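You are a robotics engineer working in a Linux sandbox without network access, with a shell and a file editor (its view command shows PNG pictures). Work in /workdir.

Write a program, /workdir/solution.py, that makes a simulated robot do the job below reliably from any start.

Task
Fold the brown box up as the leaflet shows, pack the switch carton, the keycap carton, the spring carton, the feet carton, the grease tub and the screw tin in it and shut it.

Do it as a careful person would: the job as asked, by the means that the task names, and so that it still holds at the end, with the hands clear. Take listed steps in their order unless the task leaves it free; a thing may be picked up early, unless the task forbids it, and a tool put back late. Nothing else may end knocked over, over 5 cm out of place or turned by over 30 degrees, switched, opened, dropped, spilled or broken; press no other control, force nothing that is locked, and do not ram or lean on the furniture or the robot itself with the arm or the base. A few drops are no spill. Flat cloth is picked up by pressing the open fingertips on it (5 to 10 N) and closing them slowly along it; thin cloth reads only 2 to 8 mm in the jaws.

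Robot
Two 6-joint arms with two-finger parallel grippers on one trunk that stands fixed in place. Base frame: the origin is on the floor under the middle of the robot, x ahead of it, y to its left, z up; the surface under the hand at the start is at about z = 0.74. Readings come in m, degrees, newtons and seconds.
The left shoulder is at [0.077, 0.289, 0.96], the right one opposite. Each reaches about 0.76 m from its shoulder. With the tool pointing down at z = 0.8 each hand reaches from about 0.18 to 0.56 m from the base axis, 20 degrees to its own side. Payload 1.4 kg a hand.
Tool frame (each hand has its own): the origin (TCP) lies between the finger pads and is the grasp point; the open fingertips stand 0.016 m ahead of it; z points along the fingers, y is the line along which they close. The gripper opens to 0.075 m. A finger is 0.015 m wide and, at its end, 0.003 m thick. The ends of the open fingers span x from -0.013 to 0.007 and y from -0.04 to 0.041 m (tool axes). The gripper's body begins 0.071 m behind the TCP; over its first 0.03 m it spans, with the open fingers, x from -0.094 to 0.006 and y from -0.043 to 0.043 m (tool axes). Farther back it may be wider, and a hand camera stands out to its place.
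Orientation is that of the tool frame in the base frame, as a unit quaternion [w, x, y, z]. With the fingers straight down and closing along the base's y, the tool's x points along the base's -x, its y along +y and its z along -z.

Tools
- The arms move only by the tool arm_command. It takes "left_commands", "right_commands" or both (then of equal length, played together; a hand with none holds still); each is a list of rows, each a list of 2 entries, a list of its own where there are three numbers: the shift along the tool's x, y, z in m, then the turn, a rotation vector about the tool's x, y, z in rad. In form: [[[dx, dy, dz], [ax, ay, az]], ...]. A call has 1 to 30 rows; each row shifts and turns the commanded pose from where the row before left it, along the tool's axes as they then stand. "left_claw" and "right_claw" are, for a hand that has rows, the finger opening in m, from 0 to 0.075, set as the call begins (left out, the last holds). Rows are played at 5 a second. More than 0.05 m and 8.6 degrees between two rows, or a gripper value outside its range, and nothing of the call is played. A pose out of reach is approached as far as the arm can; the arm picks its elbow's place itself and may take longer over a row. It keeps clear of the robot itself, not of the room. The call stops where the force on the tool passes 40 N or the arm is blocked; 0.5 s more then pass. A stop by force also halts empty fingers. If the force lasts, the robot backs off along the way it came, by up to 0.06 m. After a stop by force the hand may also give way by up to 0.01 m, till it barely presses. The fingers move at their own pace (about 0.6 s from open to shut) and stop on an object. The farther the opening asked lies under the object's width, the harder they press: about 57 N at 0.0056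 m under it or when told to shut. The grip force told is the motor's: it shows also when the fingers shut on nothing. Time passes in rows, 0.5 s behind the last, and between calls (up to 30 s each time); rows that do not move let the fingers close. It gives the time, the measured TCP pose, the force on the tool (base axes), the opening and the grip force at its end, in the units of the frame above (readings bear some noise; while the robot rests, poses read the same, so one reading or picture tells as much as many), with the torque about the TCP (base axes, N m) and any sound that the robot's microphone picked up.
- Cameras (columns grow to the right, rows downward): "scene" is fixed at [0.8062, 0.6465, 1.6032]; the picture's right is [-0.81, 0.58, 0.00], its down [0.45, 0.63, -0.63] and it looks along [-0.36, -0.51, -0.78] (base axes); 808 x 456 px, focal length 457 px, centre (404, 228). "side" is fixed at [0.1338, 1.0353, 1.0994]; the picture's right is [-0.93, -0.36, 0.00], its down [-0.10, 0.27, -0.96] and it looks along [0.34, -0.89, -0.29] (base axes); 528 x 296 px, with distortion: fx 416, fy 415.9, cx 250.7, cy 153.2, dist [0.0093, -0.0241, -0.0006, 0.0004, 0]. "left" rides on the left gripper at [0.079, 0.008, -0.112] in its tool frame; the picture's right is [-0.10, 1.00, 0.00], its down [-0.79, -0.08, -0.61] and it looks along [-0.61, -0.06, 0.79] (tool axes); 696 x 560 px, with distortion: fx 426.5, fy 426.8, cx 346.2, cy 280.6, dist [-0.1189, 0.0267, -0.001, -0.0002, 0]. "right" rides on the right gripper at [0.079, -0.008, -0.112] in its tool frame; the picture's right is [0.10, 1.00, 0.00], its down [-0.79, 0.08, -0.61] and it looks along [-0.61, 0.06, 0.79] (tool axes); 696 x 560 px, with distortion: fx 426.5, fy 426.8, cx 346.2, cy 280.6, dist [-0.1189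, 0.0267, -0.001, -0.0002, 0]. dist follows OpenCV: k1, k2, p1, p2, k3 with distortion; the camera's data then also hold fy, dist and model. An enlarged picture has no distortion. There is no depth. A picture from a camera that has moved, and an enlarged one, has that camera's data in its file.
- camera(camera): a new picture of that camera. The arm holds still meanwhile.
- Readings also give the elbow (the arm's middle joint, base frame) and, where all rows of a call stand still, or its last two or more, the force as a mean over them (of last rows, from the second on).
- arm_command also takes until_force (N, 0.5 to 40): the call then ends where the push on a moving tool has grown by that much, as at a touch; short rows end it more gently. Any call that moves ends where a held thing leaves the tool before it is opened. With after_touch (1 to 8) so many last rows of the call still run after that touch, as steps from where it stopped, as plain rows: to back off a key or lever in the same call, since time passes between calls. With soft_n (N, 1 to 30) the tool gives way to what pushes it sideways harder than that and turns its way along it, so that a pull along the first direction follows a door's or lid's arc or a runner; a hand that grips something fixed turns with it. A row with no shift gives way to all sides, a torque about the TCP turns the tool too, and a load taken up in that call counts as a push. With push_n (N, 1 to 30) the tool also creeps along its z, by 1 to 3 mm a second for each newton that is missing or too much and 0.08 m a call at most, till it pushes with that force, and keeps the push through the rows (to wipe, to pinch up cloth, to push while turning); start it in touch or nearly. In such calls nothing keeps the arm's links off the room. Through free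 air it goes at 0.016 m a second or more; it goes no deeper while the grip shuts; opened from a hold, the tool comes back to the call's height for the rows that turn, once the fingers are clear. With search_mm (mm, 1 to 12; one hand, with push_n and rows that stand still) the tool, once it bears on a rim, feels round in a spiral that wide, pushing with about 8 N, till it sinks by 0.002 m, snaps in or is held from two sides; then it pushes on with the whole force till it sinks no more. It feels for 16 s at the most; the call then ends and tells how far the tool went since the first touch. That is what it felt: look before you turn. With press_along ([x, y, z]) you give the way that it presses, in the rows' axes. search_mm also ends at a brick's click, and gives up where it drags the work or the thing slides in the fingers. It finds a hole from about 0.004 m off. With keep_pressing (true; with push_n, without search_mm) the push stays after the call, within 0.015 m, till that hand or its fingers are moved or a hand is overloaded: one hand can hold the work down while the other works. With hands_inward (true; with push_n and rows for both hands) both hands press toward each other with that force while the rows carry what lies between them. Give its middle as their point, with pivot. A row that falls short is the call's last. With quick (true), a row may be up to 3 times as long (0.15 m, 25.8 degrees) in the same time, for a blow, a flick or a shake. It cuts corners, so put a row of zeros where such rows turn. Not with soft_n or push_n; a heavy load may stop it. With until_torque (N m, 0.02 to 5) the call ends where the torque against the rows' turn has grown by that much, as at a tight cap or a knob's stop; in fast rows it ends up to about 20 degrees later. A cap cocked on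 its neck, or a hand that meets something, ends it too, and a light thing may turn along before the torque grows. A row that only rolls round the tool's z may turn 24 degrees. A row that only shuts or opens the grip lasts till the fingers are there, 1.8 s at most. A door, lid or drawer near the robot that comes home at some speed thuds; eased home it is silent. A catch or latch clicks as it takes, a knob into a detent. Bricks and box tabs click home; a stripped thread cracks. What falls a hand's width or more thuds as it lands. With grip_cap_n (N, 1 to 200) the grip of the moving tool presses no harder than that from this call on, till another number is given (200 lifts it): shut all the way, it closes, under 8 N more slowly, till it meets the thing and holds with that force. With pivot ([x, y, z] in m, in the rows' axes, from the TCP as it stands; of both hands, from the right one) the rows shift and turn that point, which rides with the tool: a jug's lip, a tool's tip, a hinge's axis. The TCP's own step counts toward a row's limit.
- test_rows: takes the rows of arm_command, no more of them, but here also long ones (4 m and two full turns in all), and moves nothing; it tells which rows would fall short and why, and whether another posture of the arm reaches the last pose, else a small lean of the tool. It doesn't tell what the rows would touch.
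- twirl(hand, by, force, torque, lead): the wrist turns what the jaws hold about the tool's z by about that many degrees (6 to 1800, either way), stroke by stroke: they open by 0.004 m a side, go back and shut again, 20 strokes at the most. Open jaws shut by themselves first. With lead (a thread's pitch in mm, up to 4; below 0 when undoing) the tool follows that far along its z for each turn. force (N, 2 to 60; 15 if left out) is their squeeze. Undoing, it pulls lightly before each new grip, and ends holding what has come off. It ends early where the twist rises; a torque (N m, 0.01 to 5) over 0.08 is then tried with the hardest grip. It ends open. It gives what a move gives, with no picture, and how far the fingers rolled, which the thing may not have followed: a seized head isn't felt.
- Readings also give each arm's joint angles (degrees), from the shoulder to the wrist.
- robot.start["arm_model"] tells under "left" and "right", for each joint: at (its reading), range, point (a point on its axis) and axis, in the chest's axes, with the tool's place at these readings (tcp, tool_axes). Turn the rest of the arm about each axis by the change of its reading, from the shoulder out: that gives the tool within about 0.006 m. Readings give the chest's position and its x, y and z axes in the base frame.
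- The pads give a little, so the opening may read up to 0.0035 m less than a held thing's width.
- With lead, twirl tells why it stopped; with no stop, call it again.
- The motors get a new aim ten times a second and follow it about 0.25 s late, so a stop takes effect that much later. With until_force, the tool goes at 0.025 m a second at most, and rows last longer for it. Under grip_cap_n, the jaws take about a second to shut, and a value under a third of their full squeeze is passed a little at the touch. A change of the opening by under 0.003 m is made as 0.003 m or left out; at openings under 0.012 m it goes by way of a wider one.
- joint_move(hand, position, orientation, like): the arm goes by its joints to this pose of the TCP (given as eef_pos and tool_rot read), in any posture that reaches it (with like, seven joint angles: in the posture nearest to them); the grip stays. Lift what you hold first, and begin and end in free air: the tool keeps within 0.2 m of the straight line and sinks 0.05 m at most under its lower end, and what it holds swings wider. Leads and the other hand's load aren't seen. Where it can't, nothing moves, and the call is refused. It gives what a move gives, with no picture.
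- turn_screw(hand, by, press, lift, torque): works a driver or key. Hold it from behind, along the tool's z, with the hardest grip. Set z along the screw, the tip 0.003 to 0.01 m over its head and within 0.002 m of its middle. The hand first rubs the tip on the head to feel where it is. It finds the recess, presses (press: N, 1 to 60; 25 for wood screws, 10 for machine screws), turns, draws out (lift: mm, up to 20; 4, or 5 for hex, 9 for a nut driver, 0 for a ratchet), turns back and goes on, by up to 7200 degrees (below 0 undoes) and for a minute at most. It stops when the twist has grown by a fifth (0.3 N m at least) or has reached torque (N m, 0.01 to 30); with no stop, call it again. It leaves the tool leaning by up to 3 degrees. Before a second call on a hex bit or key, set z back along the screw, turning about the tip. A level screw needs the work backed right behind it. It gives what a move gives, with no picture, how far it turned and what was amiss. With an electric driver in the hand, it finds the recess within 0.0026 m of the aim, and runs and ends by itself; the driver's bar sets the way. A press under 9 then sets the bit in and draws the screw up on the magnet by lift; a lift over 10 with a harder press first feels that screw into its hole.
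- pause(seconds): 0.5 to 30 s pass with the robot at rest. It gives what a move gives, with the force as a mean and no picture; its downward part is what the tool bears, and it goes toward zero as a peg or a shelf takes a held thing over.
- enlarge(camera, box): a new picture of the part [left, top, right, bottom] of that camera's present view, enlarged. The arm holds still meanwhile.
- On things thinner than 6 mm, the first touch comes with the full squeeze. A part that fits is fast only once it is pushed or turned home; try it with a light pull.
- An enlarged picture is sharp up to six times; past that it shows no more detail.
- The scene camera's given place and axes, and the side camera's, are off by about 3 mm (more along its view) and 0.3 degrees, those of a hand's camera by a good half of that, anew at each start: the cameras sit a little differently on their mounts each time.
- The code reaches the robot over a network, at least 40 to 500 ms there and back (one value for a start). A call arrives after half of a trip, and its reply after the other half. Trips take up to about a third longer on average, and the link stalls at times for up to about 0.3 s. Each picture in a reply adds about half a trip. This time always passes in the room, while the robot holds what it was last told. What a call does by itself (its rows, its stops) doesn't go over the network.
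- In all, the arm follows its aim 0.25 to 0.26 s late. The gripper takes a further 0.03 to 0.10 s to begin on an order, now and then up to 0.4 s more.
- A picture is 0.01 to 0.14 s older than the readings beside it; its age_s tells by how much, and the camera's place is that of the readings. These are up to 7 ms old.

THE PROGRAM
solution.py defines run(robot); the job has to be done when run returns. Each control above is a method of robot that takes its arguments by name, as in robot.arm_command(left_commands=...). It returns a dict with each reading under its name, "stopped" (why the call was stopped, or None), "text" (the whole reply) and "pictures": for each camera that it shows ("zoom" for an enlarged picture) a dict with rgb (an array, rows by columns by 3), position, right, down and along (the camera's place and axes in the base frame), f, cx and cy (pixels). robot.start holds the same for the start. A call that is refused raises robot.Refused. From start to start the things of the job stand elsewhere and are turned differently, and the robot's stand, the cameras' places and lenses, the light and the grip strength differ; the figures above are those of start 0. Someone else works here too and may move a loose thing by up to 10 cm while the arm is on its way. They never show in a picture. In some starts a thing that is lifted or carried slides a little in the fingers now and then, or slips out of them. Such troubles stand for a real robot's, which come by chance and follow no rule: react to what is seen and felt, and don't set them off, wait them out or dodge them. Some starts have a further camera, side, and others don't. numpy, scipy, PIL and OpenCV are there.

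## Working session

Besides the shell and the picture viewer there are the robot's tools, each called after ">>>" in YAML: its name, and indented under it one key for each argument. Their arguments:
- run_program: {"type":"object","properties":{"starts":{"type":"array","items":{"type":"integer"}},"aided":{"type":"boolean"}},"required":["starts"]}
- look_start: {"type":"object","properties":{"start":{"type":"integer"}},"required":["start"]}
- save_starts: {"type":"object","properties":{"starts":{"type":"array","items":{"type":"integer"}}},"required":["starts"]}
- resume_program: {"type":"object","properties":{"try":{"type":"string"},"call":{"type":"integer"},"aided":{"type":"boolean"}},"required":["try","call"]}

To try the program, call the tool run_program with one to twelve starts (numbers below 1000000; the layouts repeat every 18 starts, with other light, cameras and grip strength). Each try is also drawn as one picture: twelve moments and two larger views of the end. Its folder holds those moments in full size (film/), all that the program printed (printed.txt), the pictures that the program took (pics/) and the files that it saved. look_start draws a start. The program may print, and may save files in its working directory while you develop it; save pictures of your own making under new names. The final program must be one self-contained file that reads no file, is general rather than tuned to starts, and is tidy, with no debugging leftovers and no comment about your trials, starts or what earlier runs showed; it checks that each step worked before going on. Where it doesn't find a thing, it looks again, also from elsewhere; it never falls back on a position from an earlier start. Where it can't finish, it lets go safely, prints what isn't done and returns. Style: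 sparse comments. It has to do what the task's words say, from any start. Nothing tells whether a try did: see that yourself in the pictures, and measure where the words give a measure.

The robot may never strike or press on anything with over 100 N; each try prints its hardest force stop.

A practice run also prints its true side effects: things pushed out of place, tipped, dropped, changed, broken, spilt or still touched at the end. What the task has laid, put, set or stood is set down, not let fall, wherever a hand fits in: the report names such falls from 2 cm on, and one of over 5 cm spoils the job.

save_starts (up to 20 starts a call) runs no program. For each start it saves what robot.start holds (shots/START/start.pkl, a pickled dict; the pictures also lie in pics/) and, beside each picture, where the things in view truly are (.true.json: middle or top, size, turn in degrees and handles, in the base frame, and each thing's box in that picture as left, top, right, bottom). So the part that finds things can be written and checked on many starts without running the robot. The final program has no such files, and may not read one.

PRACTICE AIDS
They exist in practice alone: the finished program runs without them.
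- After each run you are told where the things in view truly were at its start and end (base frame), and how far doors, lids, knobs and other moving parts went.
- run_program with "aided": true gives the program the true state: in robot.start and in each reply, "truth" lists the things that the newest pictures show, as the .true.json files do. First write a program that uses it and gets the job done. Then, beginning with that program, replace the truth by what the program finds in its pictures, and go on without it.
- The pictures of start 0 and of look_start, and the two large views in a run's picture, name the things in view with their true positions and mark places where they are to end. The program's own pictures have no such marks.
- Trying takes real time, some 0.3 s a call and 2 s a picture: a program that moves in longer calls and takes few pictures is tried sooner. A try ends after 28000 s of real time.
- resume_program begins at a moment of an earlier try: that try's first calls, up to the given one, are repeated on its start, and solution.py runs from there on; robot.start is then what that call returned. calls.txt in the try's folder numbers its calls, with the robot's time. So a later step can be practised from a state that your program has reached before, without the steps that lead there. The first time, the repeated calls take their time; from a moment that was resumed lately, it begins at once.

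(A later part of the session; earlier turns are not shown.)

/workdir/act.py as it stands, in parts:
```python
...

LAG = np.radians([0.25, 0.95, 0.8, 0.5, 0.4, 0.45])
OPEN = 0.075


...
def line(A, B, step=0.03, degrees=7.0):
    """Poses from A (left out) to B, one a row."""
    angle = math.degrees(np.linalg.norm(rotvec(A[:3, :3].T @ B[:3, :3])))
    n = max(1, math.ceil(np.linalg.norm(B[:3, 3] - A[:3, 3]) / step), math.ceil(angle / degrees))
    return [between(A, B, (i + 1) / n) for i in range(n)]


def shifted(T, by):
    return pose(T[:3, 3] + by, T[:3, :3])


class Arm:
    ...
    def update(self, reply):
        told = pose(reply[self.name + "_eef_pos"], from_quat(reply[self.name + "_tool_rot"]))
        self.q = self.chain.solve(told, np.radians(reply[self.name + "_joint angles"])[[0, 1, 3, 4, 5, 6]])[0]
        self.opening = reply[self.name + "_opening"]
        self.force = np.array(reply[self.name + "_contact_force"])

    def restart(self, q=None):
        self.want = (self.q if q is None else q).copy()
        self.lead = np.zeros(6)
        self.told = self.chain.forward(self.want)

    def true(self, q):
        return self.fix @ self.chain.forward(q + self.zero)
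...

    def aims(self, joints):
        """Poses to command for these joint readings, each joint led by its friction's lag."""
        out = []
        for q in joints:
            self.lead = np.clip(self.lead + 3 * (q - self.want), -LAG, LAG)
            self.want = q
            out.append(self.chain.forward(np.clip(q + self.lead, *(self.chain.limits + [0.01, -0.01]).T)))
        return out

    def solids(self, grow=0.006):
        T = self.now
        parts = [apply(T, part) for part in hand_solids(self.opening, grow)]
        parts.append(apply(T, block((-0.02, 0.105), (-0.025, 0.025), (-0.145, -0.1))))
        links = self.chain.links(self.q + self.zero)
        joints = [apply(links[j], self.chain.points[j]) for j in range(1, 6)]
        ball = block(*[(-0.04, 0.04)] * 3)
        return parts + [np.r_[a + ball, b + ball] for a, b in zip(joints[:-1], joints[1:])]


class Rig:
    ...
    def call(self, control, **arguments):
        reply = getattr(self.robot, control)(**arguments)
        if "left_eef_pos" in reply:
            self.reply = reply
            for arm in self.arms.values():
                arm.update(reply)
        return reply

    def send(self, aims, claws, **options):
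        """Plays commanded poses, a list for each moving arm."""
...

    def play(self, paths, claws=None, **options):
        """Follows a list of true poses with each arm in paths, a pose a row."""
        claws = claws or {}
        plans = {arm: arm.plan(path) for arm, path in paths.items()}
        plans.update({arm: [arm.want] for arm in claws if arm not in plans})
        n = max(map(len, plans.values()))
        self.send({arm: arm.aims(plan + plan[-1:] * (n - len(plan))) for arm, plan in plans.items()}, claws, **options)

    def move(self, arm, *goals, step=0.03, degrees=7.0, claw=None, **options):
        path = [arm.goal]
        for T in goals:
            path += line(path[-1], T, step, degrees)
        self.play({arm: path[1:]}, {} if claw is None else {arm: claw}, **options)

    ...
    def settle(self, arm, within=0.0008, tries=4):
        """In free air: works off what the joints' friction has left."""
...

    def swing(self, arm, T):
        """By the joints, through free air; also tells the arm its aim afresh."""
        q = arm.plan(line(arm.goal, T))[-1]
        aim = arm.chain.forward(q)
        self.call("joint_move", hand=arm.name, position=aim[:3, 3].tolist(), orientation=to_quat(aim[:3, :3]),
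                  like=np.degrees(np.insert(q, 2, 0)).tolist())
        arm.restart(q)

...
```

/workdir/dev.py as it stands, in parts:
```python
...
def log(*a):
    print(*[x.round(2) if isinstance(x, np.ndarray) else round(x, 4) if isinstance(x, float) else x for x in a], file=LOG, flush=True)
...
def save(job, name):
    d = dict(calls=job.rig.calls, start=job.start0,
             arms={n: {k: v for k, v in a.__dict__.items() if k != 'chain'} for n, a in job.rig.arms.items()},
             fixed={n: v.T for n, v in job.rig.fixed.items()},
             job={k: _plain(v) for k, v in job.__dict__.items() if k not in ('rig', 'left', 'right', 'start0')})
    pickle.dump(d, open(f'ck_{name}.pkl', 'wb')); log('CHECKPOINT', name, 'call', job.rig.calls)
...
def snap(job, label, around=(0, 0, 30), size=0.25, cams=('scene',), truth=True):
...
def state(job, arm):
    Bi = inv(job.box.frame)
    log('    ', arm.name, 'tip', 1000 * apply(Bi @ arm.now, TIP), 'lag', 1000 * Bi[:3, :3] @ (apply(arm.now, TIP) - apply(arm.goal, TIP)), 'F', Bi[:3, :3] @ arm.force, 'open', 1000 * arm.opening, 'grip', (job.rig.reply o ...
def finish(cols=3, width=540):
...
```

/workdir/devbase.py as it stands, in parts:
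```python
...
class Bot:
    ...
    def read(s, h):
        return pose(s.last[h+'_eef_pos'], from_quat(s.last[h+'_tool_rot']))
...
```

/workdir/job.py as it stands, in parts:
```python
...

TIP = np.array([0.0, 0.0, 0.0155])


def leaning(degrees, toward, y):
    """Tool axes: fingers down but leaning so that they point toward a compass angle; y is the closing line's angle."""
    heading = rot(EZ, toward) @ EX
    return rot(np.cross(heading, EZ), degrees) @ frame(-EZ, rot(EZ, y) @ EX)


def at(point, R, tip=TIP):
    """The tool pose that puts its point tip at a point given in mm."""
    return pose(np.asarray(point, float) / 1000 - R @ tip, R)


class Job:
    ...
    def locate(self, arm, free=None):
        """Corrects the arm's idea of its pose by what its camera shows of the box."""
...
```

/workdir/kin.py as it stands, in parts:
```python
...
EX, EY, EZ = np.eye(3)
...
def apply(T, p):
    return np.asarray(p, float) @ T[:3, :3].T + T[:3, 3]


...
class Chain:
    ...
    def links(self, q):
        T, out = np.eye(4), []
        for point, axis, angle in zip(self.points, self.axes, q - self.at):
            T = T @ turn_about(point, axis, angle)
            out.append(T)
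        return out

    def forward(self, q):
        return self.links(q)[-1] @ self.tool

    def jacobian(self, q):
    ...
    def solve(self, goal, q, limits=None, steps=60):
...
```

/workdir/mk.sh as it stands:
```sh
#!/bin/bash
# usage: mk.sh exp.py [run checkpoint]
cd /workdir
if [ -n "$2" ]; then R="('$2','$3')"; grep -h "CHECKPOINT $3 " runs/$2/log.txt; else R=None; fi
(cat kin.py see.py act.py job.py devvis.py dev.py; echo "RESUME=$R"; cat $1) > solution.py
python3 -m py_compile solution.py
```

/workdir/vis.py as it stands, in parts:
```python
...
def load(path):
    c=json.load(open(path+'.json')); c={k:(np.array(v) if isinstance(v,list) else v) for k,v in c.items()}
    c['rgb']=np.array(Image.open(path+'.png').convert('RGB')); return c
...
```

View /workdir/runs/005_start4/sheet0.png

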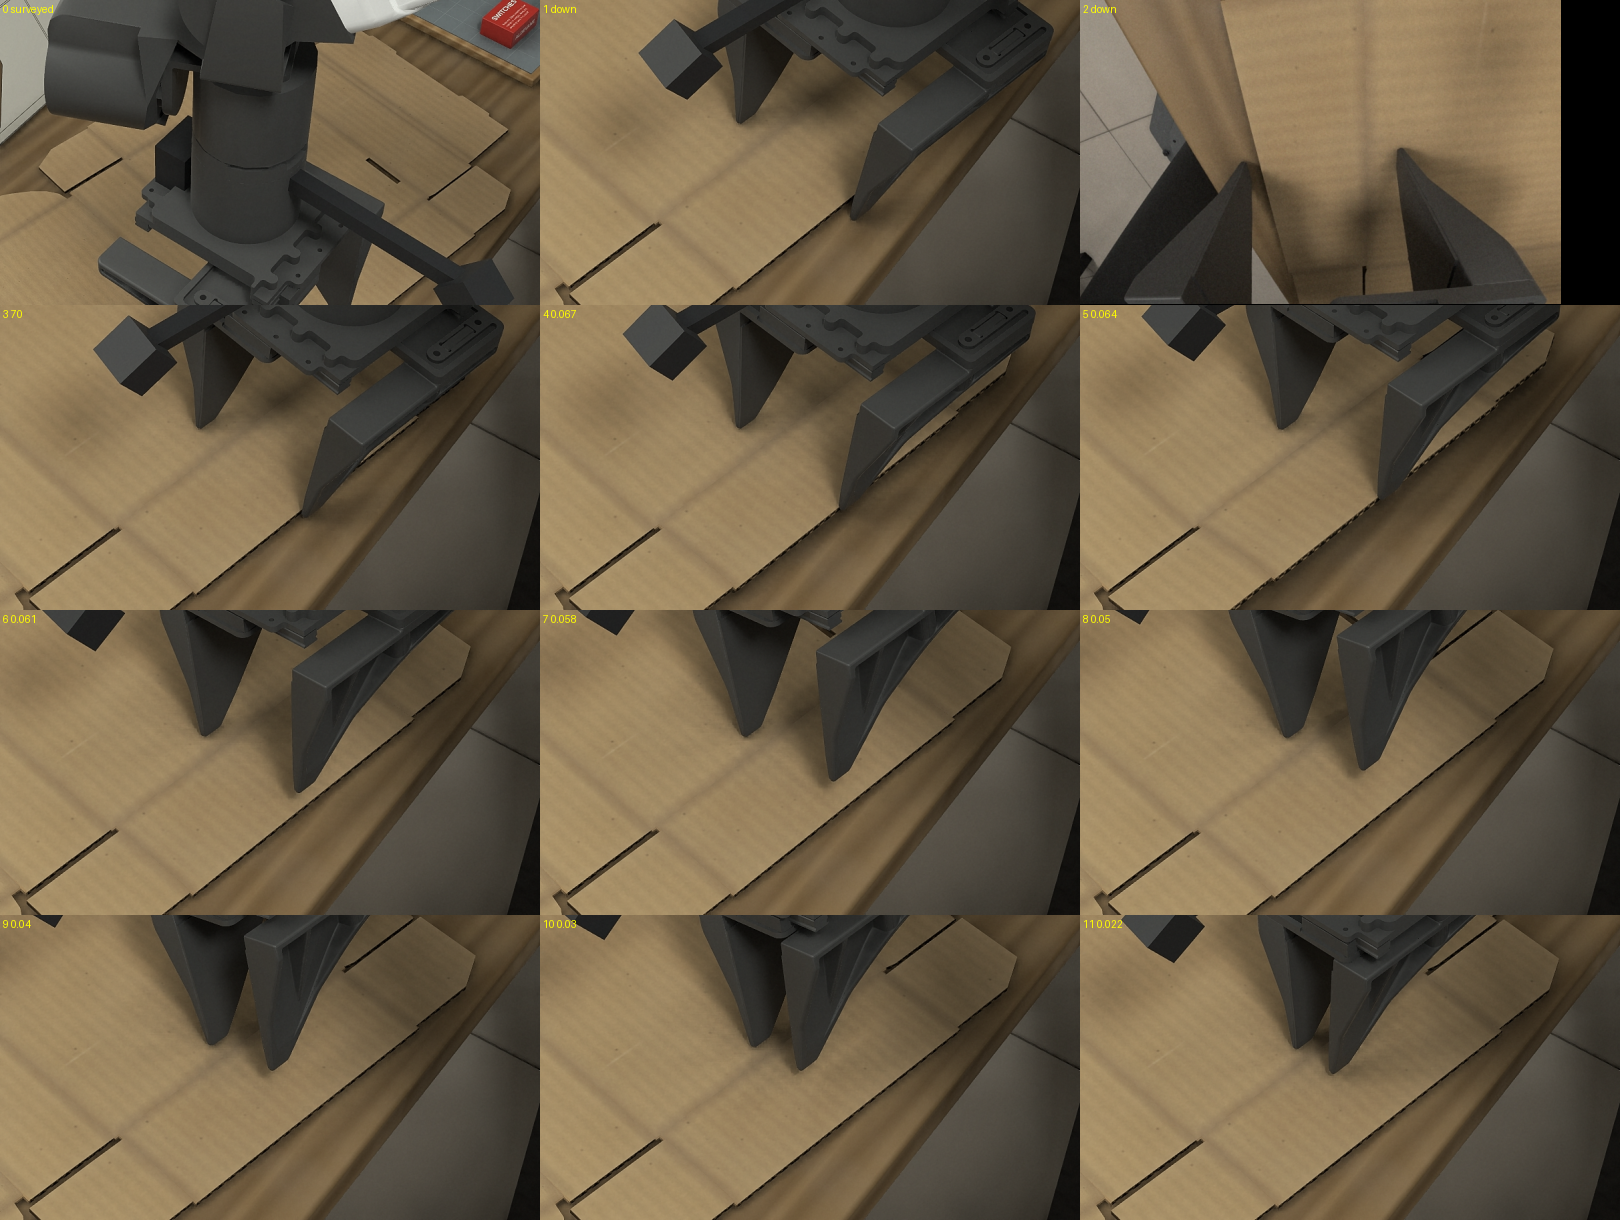

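```bash
cd /workdir; cat > e2.py <<'E'
def experiment(job):
    rig=job.rig; L=job.left; Rr=job.right
    B=job.box.frame
    H=B@at((30,-55,1.5),leaning(35,65,155))
    rig.move(Rr,shifted(H,0.06*EZ),claw=0.0); rig.settle(Rr); job.locate(Rr)
    rig.move(Rr,shifted(H,0.01*EZ)); rig.settle(Rr)
    rig.move(Rr,shifted(H,-0.02*EZ),step=0.005); state(job,Rr)
    def hook(x,z,lean,op=0.075): return B@at((x,20,z),leaning(lean,0,0),TIP+[0,-op/2,0])
    rig.move(L,hook(-162,60,15)); rig.settle(L); job.locate(L)
    rig.move(L,hook(-162,8,15),step=0.015); rig.settle(L); state(job,L)
    rig.move(L,hook(-162,-3,15),step=0.003); state(job,L)
    save(job,'ready')
    rig.move(L,hook(-147,-3,15),step=0.003); state(job,L); snap(job,'pushed',(-130,0,10),0.15)
    for a in (8,16,25,35,45):
        r=45
        rig.move(L,hook(-101.5-r*math.cos(math.radians(a)),r*math.sin(math.radians(a))-3,15),step=0.003); state(job,L); snap(job,f'arc {a}',(-130,0,10),0.15)
    rig.move(L,hook(-120,20,10),step=0.003); state(job,L); snap(job,f'in',(-130,0,10),0.15)
    rig.move(L,hook(-104,10,0),step=0.003); state(job,L); snap(job,f'in2',(-130,0,10),0.15)
    save(job,'up')
    rig.move(L,hook(-160,20,0),step=0.01); state(job,L); snap(job,f'released',(-130,0,10),0.15)
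    rig.call('pause',seconds=20); snap(job,f'released 20 s',(-130,0,10),0.15)
E
./mk.sh e2.py 005_start4 surveyed
```

```text
CHECKPOINT surveyed call 40
```

>>> resume_program:
  try: "005_start4"
  call: 40
  aided: true

```text
start 4: the program ran to its end; ended at 123 s after 40 calls; force stops 0; side effects: parcel is still touched; picture: runs/006_start4/film.png
truly, at the start (base frame, m): brown box middle [0.457, 0.197, 0.741], turned -11.0 degrees; switch carton middle [0.389, -0.084, 0.762], turned -93.0 degrees; brown box inside top [0.457, 0.199, 0.743], turned -11.0 degrees; keycap carton middle [0.479, -0.169, 0.763], turned -93.0 degrees; spring carton middle [0.579, -0.095, 0.761], turned -93.0 degrees; feet carton middle [0.384, -0.164, 0.761], turned -93.0 degrees; grease tub middle [0.484, -0.089, 0.762], turned -93.0 degrees; screw tin middle [0.574, -0.175, 0.761], turned -93.0 degrees; brown box left front ear middle [0.311, 0.115, 0.741], turned to -0.0 degrees (shut 90.0, open 0.0); brown box left side middle [0.331, 0.221, 0.741], turned to 0.0 degrees (shut 90.0, open 0.0); brown box front wall middle [0.437, 0.091, 0.741], turned to -0.0 degrees (shut 90.0, open 0.0); brown box wall top middle [0.431, 0.061, 0.741], turned to -0.0 degrees (shut 90.0, open 0.0); brown box inner wall middle [0.426, 0.032, 0.741], turned to -0.0 degrees (shut 90.0, open 0.0); brown box left back ear middle [0.351, 0.326, 0.741], turned to 0.0 degrees (shut 90.0, open 0.0); brown box back wall middle [0.477, 0.303, 0.741], turned to -0.0 degrees (shut 90.0, open 0.0); brown box right front ear middle [0.563, 0.068, 0.741], turned to -0.0 degrees (shut 90.0, open 0.0)
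truly, at the end (base frame, m): brown box middle [0.462, 0.203, 0.741], turned -10.0 degrees; switch carton middle [0.389, -0.084, 0.762], turned -93.0 degrees; brown box inside top [0.462, 0.204, 0.743], turned -10.0 degrees; keycap carton middle [0.479, -0.169, 0.763], turned -93.0 degrees; spring carton middle [0.579, -0.095, 0.761], turned -93.0 degrees; feet carton middle [0.384, -0.164, 0.761], turned -93.0 degrees; grease tub middle [0.484, -0.089, 0.762], turned -93.0 degrees; screw tin middle [0.574, -0.175, 0.761], turned -93.0 degrees; brown box left side middle [0.336, 0.225, 0.741], turned to 0.0 degrees (shut 90.0, open 0.0); brown box front wall middle [0.443, 0.096, 0.741], turned to 0.0 degrees (shut 90.0, open 0.0); brown box wall top middle [0.437, 0.067, 0.742], turned to -0.0 degrees (shut 90.0, open 0.0); brown box left back ear middle [0.355, 0.331, 0.742], turned to 0.0 degrees (shut 90.0, open 0.0); brown box right front ear middle [0.569, 0.074, 0.742], turned to 0.0 degrees (shut 90.0, open 0.0); brown box inner wall middle [0.432, 0.038, 0.742], turned to -0.0 degrees (shut 90.0, open 0.0); brown box right side middle [0.588, 0.18, 0.742], turned to 0.0 degrees (shut 90.0, open 0.0); brown box left front ear middle [0.317, 0.12, 0.741], turned to 0.0 degrees (shut 90.0, open 0.0)
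truly, parts that move: brown box left front ear turns from 90 (shut) to 0 (open) degrees: -0 at the start, -0 to -0 on the way, 0 at the end; brown box left side turns from 90 (shut) to 0 (open) degrees: 0 at the start, 0 to 0 on the way, 0 at the end; brown box front wall turns from 90 (shut) to 0 (open) degrees: -0 at the start, -0 to -0 on the way, 0 at the end; brown box wall top turns from 90 (shut) to 0 (open) degrees: -0 at the start, -0 to -0 on the way, -0 at the end; brown box inner wall turns from 90 (shut) to 0 (open) degrees: -0 at the start, -0 to -0 on the way, -0 at the end; brown box left back ear turns from 90 (shut) to 0 (open) degrees: 0 at the start, 0 to 0 on the way, 0 at the end; brown box back wall turns from 90 (shut) to 0 (open) degrees: -0 at the start, -0 to -0 on the way, 0 at the end; brown box right front ear turns from 90 (shut) to 0 (open) degrees: -0 at the start, -0 to -0 on the way, 0 at the end
```

```bash
cd /workdir; cat runs/006_start4/log.txt | cut -c1-200; head -3 runs/006_start4/calls.txt; tail -2 runs/006_start4/calls.txt
```

```text
locate right 0.83 168.0 [-0.01  0.52  1.17] [0.07 0.07 0.05]
     right tip [ 34.37 -47.35   4.06] lag [ 4.37  7.65 22.56] F [-1.8  -3.13  4.7 ] open 0.0 grip 46.1 q [46. 64. 62. 14. 84. -9.]
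locate left 0.75 97.0 [-3.96 -0.38  2.4 ] [-0.19  0.01 -0.29]
     left tip [-125.98   19.48   17.24] lag [-0.2  -0.52 -0.47] F [ 0.84 -0.13 -0.8 ] open 75.0 grip 0.1 q [ 22.  17. 143.   8.  93. -81.]
     left tip [-130.61   20.37   10.16] lag [-4.81  0.36  3.45] F [-2.68 -1.37 13.8 ] open 74.9 grip 0.1 q [ 22.  18. 144.   6.  93. -81.]
CHECKPOINT ready call 60
     left tip [-128.9    21.22    7.74] lag [-18.12   1.21   1.03] F [-5.65 -2.29 14.5 ] open 75.0 grip 0.0 q [ 22.  21. 140.  12.  93. -81.]
[0] pushed | x 0.4610 y 0.2011 yaw -10.3 z 0.741 tilt 0 
     left tip [-116.71   19.17   11.51] lag [-6.86 -0.83 -1.46] F [-1.66 -0.85 -0.6 ] open 75.0 grip 0.0 q [ 22.  20. 140.   9.  93. -81.]
[1] arc 8 | x 0.4611 y 0.2020 yaw -10.3 z 0.741 tilt 0 
     left tip [-106.3    18.56   20.11] lag [ 2.24 -1.45  1.  ] F [ 0.16 -1.29 -0.6 ] open 75.0 grip 0.1 q [ 22.  19. 139.   9.  93. -81.]
[2] arc 16 | x 0.4616 y 0.2021 yaw -10.4 z 0.741 tilt 0 
     left tip [-102.47   18.29   27.42] lag [ 3.6  -1.71  1.69] F [-0.53  0.6  -0.5 ] open 75.0 grip 0.0 q [ 21.  18. 138.  11.  93. -82.]
[3] arc 25 | x 0.4616 y 0.2021 yaw -10.4 z 0.741 tilt 0 
     left tip [-98.38  18.08  34.7 ] lag [ 3.78 -1.92  2.17] F [-0.24  0.16 -1.  ] open 75.0 grip 0.1 q [ 21.  17. 136.  14.  93. -82.]
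[4] arc 35 | x 0.4616 y 0.2021 yaw -10.4 z 0.741 tilt 0 
     left tip [-93.65  17.69  40.18] lag [ 3.46 -2.31  1.64] F [-0.51 -0.51 -1.1 ] open 75.0 grip 0.0 q [ 21.  17. 135.  16.  93. -82.]
[5] arc 45 | x 0.4617 y 0.2021 yaw -10.3 z 0.741 tilt 0 
     left tip [-81.04  19.3   25.32] lag [ 2.03 -0.7  -1.19] F [-1.84 -0.48 -0.4 ] open 75.0 grip 0.1 q [ 20.  25. 126.  22.  92. -83.]
[6] in | x 0.4618 y 0.2021 yaw -10.3 z 0.741 tilt 0 
   TEXT 75 left hand out of reach, approached as far as the arm can: row 6 (row 6: the arm would meet the other arm; short by 0.003 m and 1.0 degrees)
     left tip [-80.42  19.73  23.75] lag [-13.92  -0.27  13.75] F [-2.06 -0.42  0.1 ] open 75.0 grip 0.2 q [ 20.  25. 125.  23.  91. -83.]
[7] in2 | x 0.4618 y 0.2021 yaw -10.3 z 0.741 tilt 0 
CHECKPOINT up call 76
     left tip [-139.76   19.14   26.7 ] lag [-17.26  -0.86   6.7 ] F [ 1.31  0.07 -0.5 ] open 75.0 grip 0.1 q [ 22.  15. 140.  19.  91. -81.]
[8] released | x 0.4619 y 0.2021 yaw -10.4 z 0.741 tilt 0 
[9] released 20 s | x 0.4620 y 0.2024 yaw -10.4 z 0.741 tilt 0 
1 1.4 s joint_move
2 2.9 s joint_move
3 3.1 s camera
79 122.9 s pause
80 123.1 s enlarge
```

View /workdir/runs/006_start4/shot0.jpg

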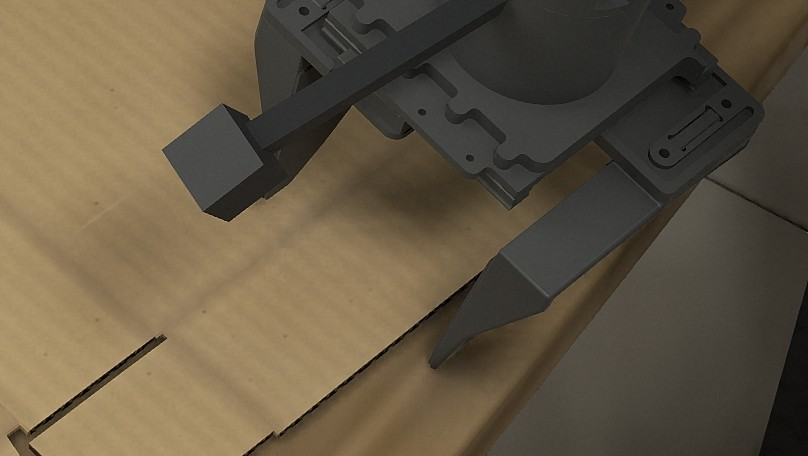

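```bash
cd /workdir; cat > e3.py <<'E'
def experiment(job):
    rig=job.rig; L=job.left; Rr=job.right
    B=job.box.frame; data=[]
    def raw(arm,q,n=1,tag=''):
        rig.send({arm:[arm.chain.forward(q)]*n},{})
        data.append(dict(arm=arm.name,tag=tag,aim=q.copy(),q=arm.q.copy(),F=arm.force.copy(),M=np.array(rig.reply[arm.name+'_torque']),J=arm.chain.jacobian(arm.q)[1]))
    for k,T in enumerate((at((-150,20,60),leaning(10,0,0)),at((120,20,60),leaning(15,0,0)))):
        rig.move(L,B@T); q0=L.want.copy()
        for s in list(range(0,9))+list(range(8,-9,-1))+list(range(-8,1)):
            raw(L,q0+np.radians(0.35*s)*np.array([0.5,1,1,1,1,1]),1,f'steps{k}')
        for i in range(3): raw(L,q0,10,f'rest{k}')
        L.restart(q0)
    T=B@at((0,20,8),leaning(0,0,0))
    rig.move(L,shifted(T,0.03*EZ),claw=0.0); rig.move(L,T); q0=L.want.copy()
    J=L.chain.jacobian(q0)[1]; K=np.array([80,80,80,10,10,10.])
    for f in (0,3,6,9,12,15,18,15,12,9,6,3,0):
        raw(L,q0+np.linalg.solve(J,[0,0,-0.007,0,0,0])+J[:3].T@np.array([0,0,-f])/K,3,'press')
    pickle.dump(data,open('id.pkl','wb'))
E
./mk.sh e3.py 005_start4 surveyed
```

```text
CHECKPOINT surveyed call 40
```

>>> resume_program:
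  try: "005_start4"
  call: 40

```text
start 4: the program ran to its end; ended at 162 s after 93 calls; force stops 0; side effects: parcel is still touched; picture: runs/007_start4/film.png
truly, at the start (base frame, m): brown box middle [0.457, 0.197, 0.741], turned -11.0 degrees; switch carton middle [0.389, -0.084, 0.762], turned -93.0 degrees; brown box inside top [0.457, 0.199, 0.743], turned -11.0 degrees; keycap carton middle [0.479, -0.169, 0.763], turned -93.0 degrees; spring carton middle [0.579, -0.095, 0.761], turned -93.0 degrees; feet carton middle [0.384, -0.164, 0.761], turned -93.0 degrees; grease tub middle [0.484, -0.089, 0.762], turned -93.0 degrees; screw tin middle [0.574, -0.175, 0.761], turned -93.0 degrees; brown box left front ear middle [0.311, 0.115, 0.741], turned to -0.0 degrees (shut 90.0, open 0.0); brown box left side middle [0.331, 0.221, 0.741], turned to 0.0 degrees (shut 90.0, open 0.0); brown box front wall middle [0.437, 0.091, 0.741], turned to -0.0 degrees (shut 90.0, open 0.0); brown box wall top middle [0.431, 0.061, 0.741], turned to -0.0 degrees (shut 90.0, open 0.0); brown box inner wall middle [0.426, 0.032, 0.741], turned to -0.0 degrees (shut 90.0, open 0.0); brown box left back ear middle [0.351, 0.326, 0.741], turned to 0.0 degrees (shut 90.0, open 0.0); brown box back wall middle [0.477, 0.303, 0.741], turned to -0.0 degrees (shut 90.0, open 0.0); brown box right front ear middle [0.563, 0.068, 0.741], turned to -0.0 degrees (shut 90.0, open 0.0)
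truly, at the end (base frame, m): brown box middle [0.457, 0.197, 0.741], turned -11.0 degrees; switch carton middle [0.389, -0.084, 0.762], turned -93.0 degrees; brown box inside top [0.457, 0.199, 0.743], turned -11.0 degrees; keycap carton middle [0.479, -0.169, 0.763], turned -93.0 degrees; spring carton middle [0.579, -0.095, 0.761], turned -93.0 degrees; feet carton middle [0.384, -0.164, 0.761], turned -93.0 degrees; grease tub middle [0.484, -0.089, 0.762], turned -93.0 degrees; screw tin middle [0.574, -0.175, 0.761], turned -93.0 degrees; brown box back wall middle [0.477, 0.303, 0.742], turned to 0.0 degrees (shut 90.0, open 0.0); brown box left side middle [0.331, 0.221, 0.742], turned to 0.0 degrees (shut 90.0, open 0.0); brown box front wall middle [0.437, 0.091, 0.741], turned to -0.0 degrees (shut 90.0, open 0.0); brown box right side middle [0.583, 0.173, 0.742], turned to 0.0 degrees (shut 90.0, open 0.0); brown box left back ear middle [0.351, 0.326, 0.742], turned to 0.0 degrees (shut 90.0, open 0.0); brown box right back ear middle [0.602, 0.279, 0.742], turned to 0.0 degrees (shut 90.0, open 0.0); brown box wall top middle [0.431, 0.061, 0.741], turned to -0.0 degrees (shut 90.0, open 0.0); brown box left front ear middle [0.311, 0.115, 0.742], turned to -0.0 degrees (shut 90.0, open 0.0)
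truly, parts that move: brown box left front ear turns from 90 (shut) to 0 (open) degrees: -0 at the start, -0 to -0 on the way, -0 at the end; brown box left side turns from 90 (shut) to 0 (open) degrees: 0 at the start, 0 to 0 on the way, 0 at the end; brown box front wall turns from 90 (shut) to 0 (open) degrees: -0 at the start, -0 to -0 on the way, -0 at the end; brown box wall top turns from 90 (shut) to 0 (open) degrees: -0 at the start, -0 to -0 on the way, -0 at the end; brown box inner wall turns from 90 (shut) to 0 (open) degrees: -0 at the start, -0 to -0 on the way, -0 at the end; brown box left back ear turns from 90 (shut) to 0 (open) degrees: 0 at the start, 0 to 0 on the way, 0 at the end; brown box back wall turns from 90 (shut) to 0 (open) degrees: -0 at the start, -0 to -0 on the way, 0 at the end; brown box right front ear turns from 90 (shut) to 0 (open) degrees: -0 at the start, -0 to -0 on the way, -0 at the end
```

```bash
cd /workdir; python3 - <<'E'
import pickle,numpy as np
from PIL import Image,ImageDraw
np.set_printoptions(precision=2,suppress=True,linewidth=170)
D=pickle.load(open('runs/007_start4/id.pkl','rb'))
I=Image.new('RGB',(1500,640),'white');d=ImageDraw.Draw(I)
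for k in range(2):
    S=[x for x in D if x['tag'] in(f'steps{k}',f'rest{k}')]; q0=S[0]['aim']
    for j in range(6):
        ox,oy=j*250+125,k*320+160
        d.line([ox-110,oy+110,ox+110,oy-110],fill='gray')
        pts=[(ox+np.degrees(x['aim']-q0)[j]*38,oy-np.degrees(x['q']-q0)[j]*38) for x in S]
        d.line(pts,fill='blue')
        for p in pts: d.ellipse([p[0]-2,p[1]-2,p[0]+2,p[1]+2],fill='red')
        d.text((ox-100,oy-140),f'J{j+1} q0={np.degrees(q0[j]):.0f}',fill='black')
I.save('pics/a.png')
for x in D:
    if x['tag']=='press': print(np.degrees(x['aim']-x['q']), x['F'], -x['J'].T@np.r_[x['F'],x['M']])
for x in D[3:9]+D[19:24]: print(x['tag'],np.degrees(x['aim']-x['q']), x['F'], -x['J'].T@np.r_[x['F'],x['M']])
E
```

```text
[ 0.14  0.23  0.12 -0.21  0.15  0.05] [-0.6  0.1  0.4] [ 0.01  0.   -0.18 -0.18  0.01 -0.05]
[ 0.07  0.98  0.5  -0.33 -0.6  -0.05] [0.6 0.5 3.6] [ 0.25  1.47  0.85  0.04 -0.27  0.01]
[ 0.09  1.73  1.04 -0.73 -1.17 -0.06] [ 0.2 -0.5  6. ] [-0.17  2.38  1.28 -0.02 -0.17 -0.01]
[ 0.13  2.55  1.42 -0.93 -1.93 -0.05] [-1.4  0.5  9.3] [ 0.06  3.3   1.23 -0.49 -0.44 -0.05]
[ 0.11  3.34  1.87 -1.24 -2.59 -0.11] [-0.4  1.2 11.7] [ 0.4   4.43  2.03 -0.29 -0.67 -0.  ]
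[ 0.11  4.2   2.21 -1.43 -3.35 -0.14] [-0.3  0.1 14.7] [ 0.03  5.62  2.72 -0.29 -0.62 -0.05]
[ 0.06  5.04  2.55 -1.61 -4.11 -0.22] [-0.6 -0.2 17.5] [-0.13  6.66  3.19 -0.37 -0.67 -0.06]
[ 0.12  4.19  2.2  -1.41 -3.35 -0.12] [-1.1 -0.1 15.9] [-0.11  5.99  2.73 -0.42 -0.6  -0.1 ]
[ 0.09  3.4   1.75 -1.11 -2.69 -0.12] [-1.3 -0.1 14. ] [-0.13  5.17  2.24 -0.49 -0.53 -0.1 ]
[ 0.16  2.57  1.4  -0.94 -1.93 -0.02] [-1.7  0.9  9.8] [ 0.22  3.46  1.23 -0.54 -0.43 -0.1 ]
[ 0.09  1.69  1.11 -0.8  -1.33 -0.06] [-1.1  0.   6.9] [-0.09  2.48  0.95 -0.33 -0.25 -0.06]
[ 0.01  0.94  0.58 -0.4  -0.76 -0.11] [ 0.8 -0.3  4.4] [-0.03  1.89  1.2   0.16 -0.17  0.01]
[ 0.04  0.06  0.28 -0.25 -0.16 -0.05] [ 0.3 -0.4  1.1] [-0.17  0.48  0.34  0.05  0.03  0.05]
steps0 [0.23 0.11 0.71 0.34 0.45 0.38] [ 0.2 -0.4  0.8] [-0.11  0.23  0.3   0.09  0.04  0.03]
steps0 [0.4  0.22 0.55 0.35 0.62 0.71] [ 0.1  0.2 -0.1] [ 0.03 -0.04 -0.03 -0.02 -0.02  0.02]
steps0 [0.34 0.14 0.59 0.41 0.41 0.56] [-1.2 -0.3  0.3] [-0.11 -0.11 -0.38 -0.25  0.1  -0.06]
steps0 [0.43 0.25 0.34 0.52 0.58 0.63] [0.1 0.2 0.3] [ 0.04  0.06  0.05 -0.   -0.02  0.01]
steps0 [0.4  0.14 0.37 0.55 0.49 0.33] [ 1.  -0.6 -0.4] [-0.14  0.07  0.38  0.24  0.09  0.09]
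steps0 [0.25 0.32 0.51 0.27 0.22 0.16] [-0.3 -0.3  0.4] [-0.09  0.06  0.   -0.04  0.05 -0.  ]
steps0 [-0.26 -0.58 -0.38 -0.21 -0.31 -0.39] [0.1 0.2 0. ] [ 0.04 -0.04 -0.04 -0.04 -0.06  0.03]
steps0 [-0.31 -0.43 -0.49 -0.37 -0.38 -0.38] [-0.2 -0.3 -0.9] [-0.07 -0.24 -0.24 -0.05  0.1  -0.03]
steps0 [-0.23 -0.81 -0.04 -0.59 -0.16 -0.26] [ 1.  -1.4 -0.3] [-0.26  0.07  0.46  0.28  0.15  0.01]
steps0 [-0.39 -0.99 -0.37 -0.25 -0.42 -0.57] [ 0.9  0.3 -1. ] [ 0.15 -0.16  0.05  0.13 -0.03  0.01]
steps0 [-0.22 -0.68 -0.58 -0.09 -0.19 -0.38] [-0.7 -0.3 -1.2] [-0.1  -0.4  -0.52 -0.2   0.09 -0.06]
```

View /workdir/pics/a.png

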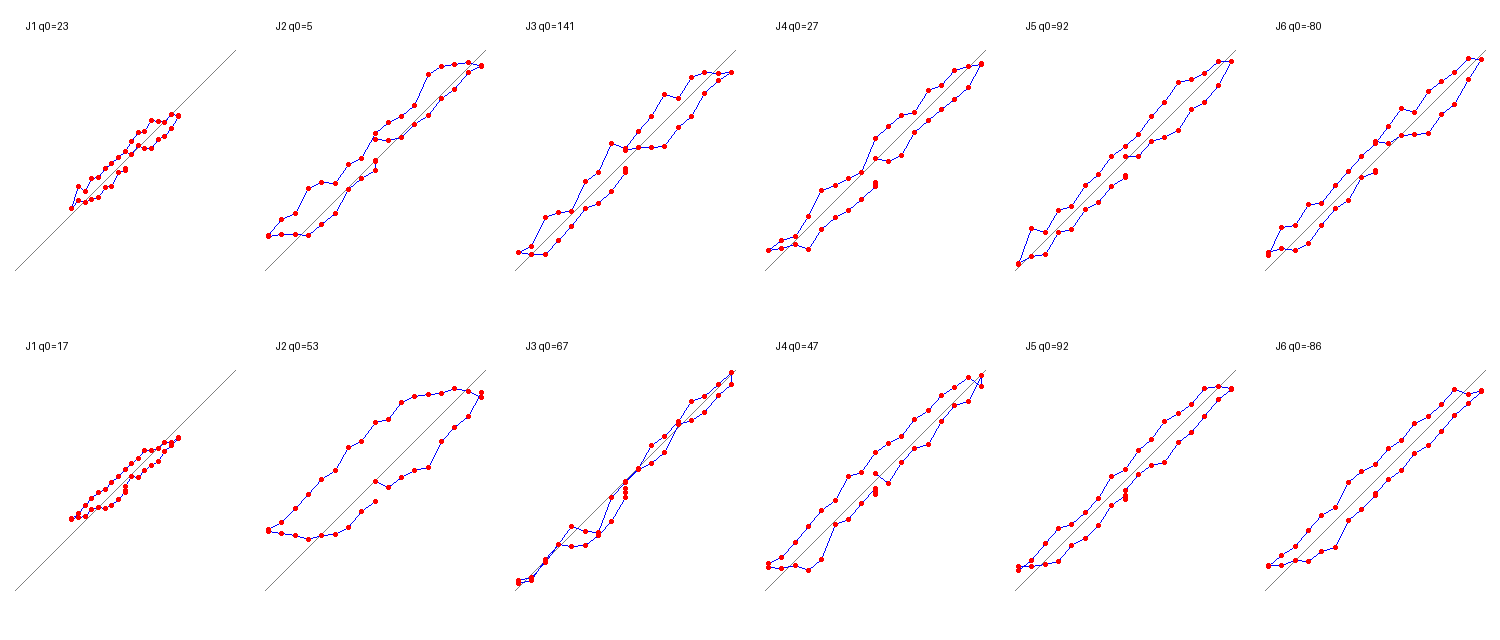

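```bash
cd /workdir; python3 - <<'E'
s=open('act.py').read()
s=s.replace('''LAG = np.radians([0.25, 0.95, 0.8, 0.5, 0.4, 0.45])
OPEN = 0.075
''','''STIFFNESS = np.array([80.0, 80, 80, 10, 10, 10])
OPEN = 0.075
TIP = np.array([0.0, 0.0, 0.0155])
''')
s=s.replace('''        self.lead = np.zeros(6)
        self.told = self.chain.forward(self.want)
''','''        self.lead = np.zeros(6)
        self.push, self.contact = np.zeros(3), TIP
        self.told = self.chain.forward(self.want)
''')
a=s.index('    def aims(self'); b=s.index('    def solids(')
s=s[:a]+'''    def lag(self):
        """How far each joint trails its aim; the shoulder's friction grows with the reach."""
        wrist = apply(self.chain.links(self.want)[3], self.chain.points[3])
        reach = np.linalg.norm((wrist - self.chain.points[0])[:2])
        return np.radians([0.22, np.interp(reach, [0.22, 0.48], [0.35, 1.05]), 0.5, 0.4, 0.38, 0.42])

    def aim(self):
        """The pose to command: the wanted joints, led by their lag and bent by the wanted push."""
        T, J = self.chain.jacobian(self.want + self.zero)
        torque = J.T @ np.r_[self.push, np.cross(T[:3, :3] @ self.contact, self.push)]
        return self.chain.forward(np.clip(self.want + self.lead + torque / STIFFNESS, *(self.chain.limits + [0.01, -0.01]).T))

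    def aims(self, joints, pushes):
        out = []
        for q, push in zip(joints, pushes):
            lag = self.lag()
            self.lead = np.clip(self.lead + 2 * (q - self.want), -lag, lag)
            self.want, self.push = q, np.array(push, float)
            out.append(self.aim())
        return out

'''+s[b:]
a=s.index('    def play(self'); b=s.index('    def swing(')
s=s[:a]+'''    def play(self, paths, claws=None, pushes=None, **options):
        """Follows a list of true poses with each arm in paths, a pose a row.

        pushes gives an arm's force on the work: one to ramp to, or one for each row."""
        claws, pushes = claws or {}, pushes or {}
        plans = {arm: arm.plan(path) for arm, path in paths.items()}
        plans.update({arm: [arm.want] for arm in list(claws) + list(pushes) if arm not in plans})
        n = max(map(len, plans.values()))
        aims = {}
        for arm, plan in plans.items():
            push = np.array(pushes.get(arm, arm.push), float)
            push = list(np.linspace(arm.push, push, len(plan) + 1)[1:] if push.ndim == 1 else push)
            aims[arm] = arm.aims(plan + plan[-1:] * (n - len(plan)), push + push[-1:] * (n - len(push)))
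        self.send(aims, claws, **options)

    def move(self, arm, *goals, step=0.03, degrees=7.0, claw=None, push=None, **options):
        path = [arm.goal]
        for T in goals:
            path += line(path[-1], T, step, degrees)
        self.play({arm: path[1:]}, {} if claw is None else {arm: claw}, {} if push is None else {arm: push}, **options)

    def press(self, arm, push, rows=2):
        self.play({arm: [arm.goal] * rows}, pushes={arm: push})

    def grip(self, arm, claw, rows=3, **options):
        self.send({arm: [arm.told] * rows}, {arm: claw}, **options)

    def settle(self, arm, within=0.0008, tries=4):
        """In free air: works off what the joints' friction has left."""
        for _ in range(tries):
            if np.linalg.norm(apply(arm.now, arm.contact) - apply(arm.goal, arm.contact)) < within:
                break
            miss = arm.want - arm.q
            way = np.sign(miss) * (np.abs(miss) > 0.001)
            held = (arm.lead + miss) * way
            arm.lead = np.where(way == 0, arm.lead, way * np.maximum(held, 0.6 * arm.lag()))
            self.send({arm: [arm.aim()] * 2}, {})

'''+s[b:]
open('act.py','w').write(s)
s=open('job.py').read()
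s=s.replace('TIP = np.array([0.0, 0.0, 0.0155])\n\n\n','')
open('job.py','w').write(s)
s=open('dev.py').read()
s=s.replace("'tip', 1000 * apply(Bi @ arm.now, TIP), 'lag', 1000 * Bi[:3, :3] @ (apply(arm.now, TIP) - apply(arm.goal, TIP)), 'F', Bi[:3, :3] @ arm.force, 'open', 1000 * arm.opening,","'tip', (1000 * apply(Bi @ arm.now, arm.contact)).round(1), 'lag', (1000 * Bi[:3, :3] @ (apply(arm.now, arm.contact) - apply(arm.goal, arm.contact))).round(1), 'F', (Bi[:3, :3] @ arm.force).round(1), 'open', round(1000 * arm.opening, 1),")
open('dev.py','w').write(s)
E
cat > e2.py <<'E'
def experiment(job):
    rig=job.rig; L=job.left; Rr=job.right
    B=job.box.frame; F=lambda *f: B[:3,:3]@np.array(f,float)
    H=B@at((-10,-70,1.5),leaning(45,65,155))
    rig.move(Rr,shifted(H,0.06*EZ),claw=0.0); rig.settle(Rr); job.locate(Rr)
    rig.move(Rr,shifted(H,0.01*EZ)); rig.settle(Rr)
    rig.move(Rr,H,step=0.005); rig.press(Rr,F(0,0,-15),3); state(job,Rr)
    L.contact=TIP+[0,-0.0375,0]
    def hook(x,z,lean): return B@at((x,55,z),leaning(lean,0,0),L.contact)
    rig.move(L,hook(-160,60,15)); rig.settle(L); job.locate(L)
    rig.move(L,hook(-160,8,15),step=0.015); rig.settle(L); state(job,L)
    rig.move(L,hook(-160,-1.5,15),step=0.003,push=F(0,0,-2)); state(job,L)
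    save(job,'ready')
    rig.move(L,hook(-154.5,-1.5,15),step=0.002,push=F(8,0,-1)); state(job,L); snap(job,'pushed',(-130,40,10),0.15)
    for a in (8,16,25,35,45):
        r=53; c,s=math.cos(math.radians(a)),math.sin(math.radians(a))
        rig.move(L,hook(-101.5-r*c,r*s-1.5,15),step=0.003,push=F(6*c,0,-2*s)); state(job,L); snap(job,f'arc {a}',(-130,40,10),0.15)
    rig.move(L,hook(-120,20,10),step=0.003,push=F(1,0,0)); state(job,L); snap(job,f'in',(-130,40,10),0.15)
    rig.move(L,hook(-104,10,0),step=0.003); state(job,L); snap(job,f'in2',(-130,40,10),0.15)
    save(job,'up')
    rig.move(L,hook(-160,20,0),step=0.01,push=F(0,0,0)); state(job,L); snap(job,f'released',(-130,40,10),0.15)
    rig.call('pause',seconds=20); snap(job,f'released 20 s',(-130,40,10),0.15)
E
./mk.sh e2.py 005_start4 surveyed
```

```text
CHECKPOINT surveyed call 40
```

>>> resume_program:
  try: "005_start4"
  call: 40
  aided: true

```text
start 4: the program ran to its end; ended at 74 s after 12 calls; force stops 0; side effects: parcel is still touched; picture: runs/008_start4/film.png
truly, at the start (base frame, m): brown box middle [0.457, 0.197, 0.741], turned -11.0 degrees; switch carton middle [0.389, -0.084, 0.762], turned -93.0 degrees; brown box inside top [0.457, 0.199, 0.743], turned -11.0 degrees; keycap carton middle [0.479, -0.169, 0.763], turned -93.0 degrees; spring carton middle [0.579, -0.095, 0.761], turned -93.0 degrees; feet carton middle [0.384, -0.164, 0.761], turned -93.0 degrees; grease tub middle [0.484, -0.089, 0.762], turned -93.0 degrees; screw tin middle [0.574, -0.175, 0.761], turned -93.0 degrees; brown box left front ear middle [0.311, 0.115, 0.741], turned to -0.0 degrees (shut 90.0, open 0.0); brown box left side middle [0.331, 0.221, 0.741], turned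 to 0.0 degrees (shut 90.0, open 0.0); brown box front wall middle [0.437, 0.091, 0.741], turned to -0.0 degrees (shut 90.0, open 0.0); brown box wall top middle [0.431, 0.061, 0.741], turned to -0.0 degrees (shut 90.0, open 0.0); brown box inner wall middle [0.426, 0.032, 0.741], turned to -0.0 degrees (shut 90.0, open 0.0); brown box left back ear middle [0.351, 0.326, 0.741], turned to 0.0 degrees (shut 90.0, open 0.0); brown box back wall middle [0.477, 0.303, 0.741], turned to -0.0 degrees (shut 90.0, open 0.0); brown box right front ear middle [0.563, 0.068, 0.741], turned to -0.0 degrees (shut 90.0, open 0.0)
truly, at the end (base frame, m): brown box middle [0.457, 0.197, 0.741], turned -11.0 degrees; switch carton middle [0.389, -0.084, 0.762], turned -93.0 degrees; brown box inside top [0.457, 0.199, 0.743], turned -11.0 degrees; feet carton middle [0.384, -0.164, 0.761], turned -93.0 degrees; grease tub middle [0.484, -0.089, 0.762], turned -93.0 degrees; brown box front wall middle [0.437, 0.091, 0.742], turned to 0.0 degrees (shut 90.0, open 0.0); brown box wall top middle [0.431, 0.061, 0.742], turned to -0.0 degrees (shut 90.0, open 0.0); brown box inner wall middle [0.426, 0.032, 0.742], turned to -0.0 degrees (shut 90.0, open 0.0); brown box left front ear middle [0.311, 0.115, 0.742], turned to 0.0 degrees (shut 90.0, open 0.0); brown box left side middle [0.331, 0.221, 0.742], turned to 0.0 degrees (shut 90.0, open 0.0); brown box right front ear middle [0.563, 0.068, 0.742], turned to 0.0 degrees (shut 90.0, open 0.0); brown box right side middle [0.583, 0.173, 0.742], turned to 0.0 degrees (shut 90.0, open 0.0); brown box back wall middle [0.477, 0.303, 0.741], turned to -0.0 degrees (shut 90.0, open 0.0); brown box left back ear middle [0.351, 0.326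, 0.742], turned to 0.0 degrees (shut 90.0, open 0.0); brown box left lid wing middle [0.381, 0.43, 0.741], turned to 0.0 degrees (shut 90.0, open 0.0); brown box right back ear middle [0.602, 0.279, 0.742], turned to -0.0 degrees (shut 90.0, open 0.0)
truly, parts that move: brown box left front ear turns from 90 (shut) to 0 (open) degrees: -0 at the start, -0 to -0 on the way, 0 at the end; brown box left side turns from 90 (shut) to 0 (open) degrees: 0 at the start, 0 to 0 on the way, 0 at the end; brown box front wall turns from 90 (shut) to 0 (open) degrees: -0 at the start, -0 to -0 on the way, 0 at the end; brown box wall top turns from 90 (shut) to 0 (open) degrees: -0 at the start, -0 to -0 on the way, -0 at the end; brown box inner wall turns from 90 (shut) to 0 (open) degrees: -0 at the start, -0 to -0 on the way, -0 at the end; brown box left back ear turns from 90 (shut) to 0 (open) degrees: 0 at the start, 0 to 0 on the way, 0 at the end; brown box back wall turns from 90 (shut) to 0 (open) degrees: -0 at the start, -0 to -0 on the way, -0 at the end; brown box right front ear turns from 90 (shut) to 0 (open) degrees: -0 at the start, -0 to -0 on the way, 0 at the end
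FAILED
```

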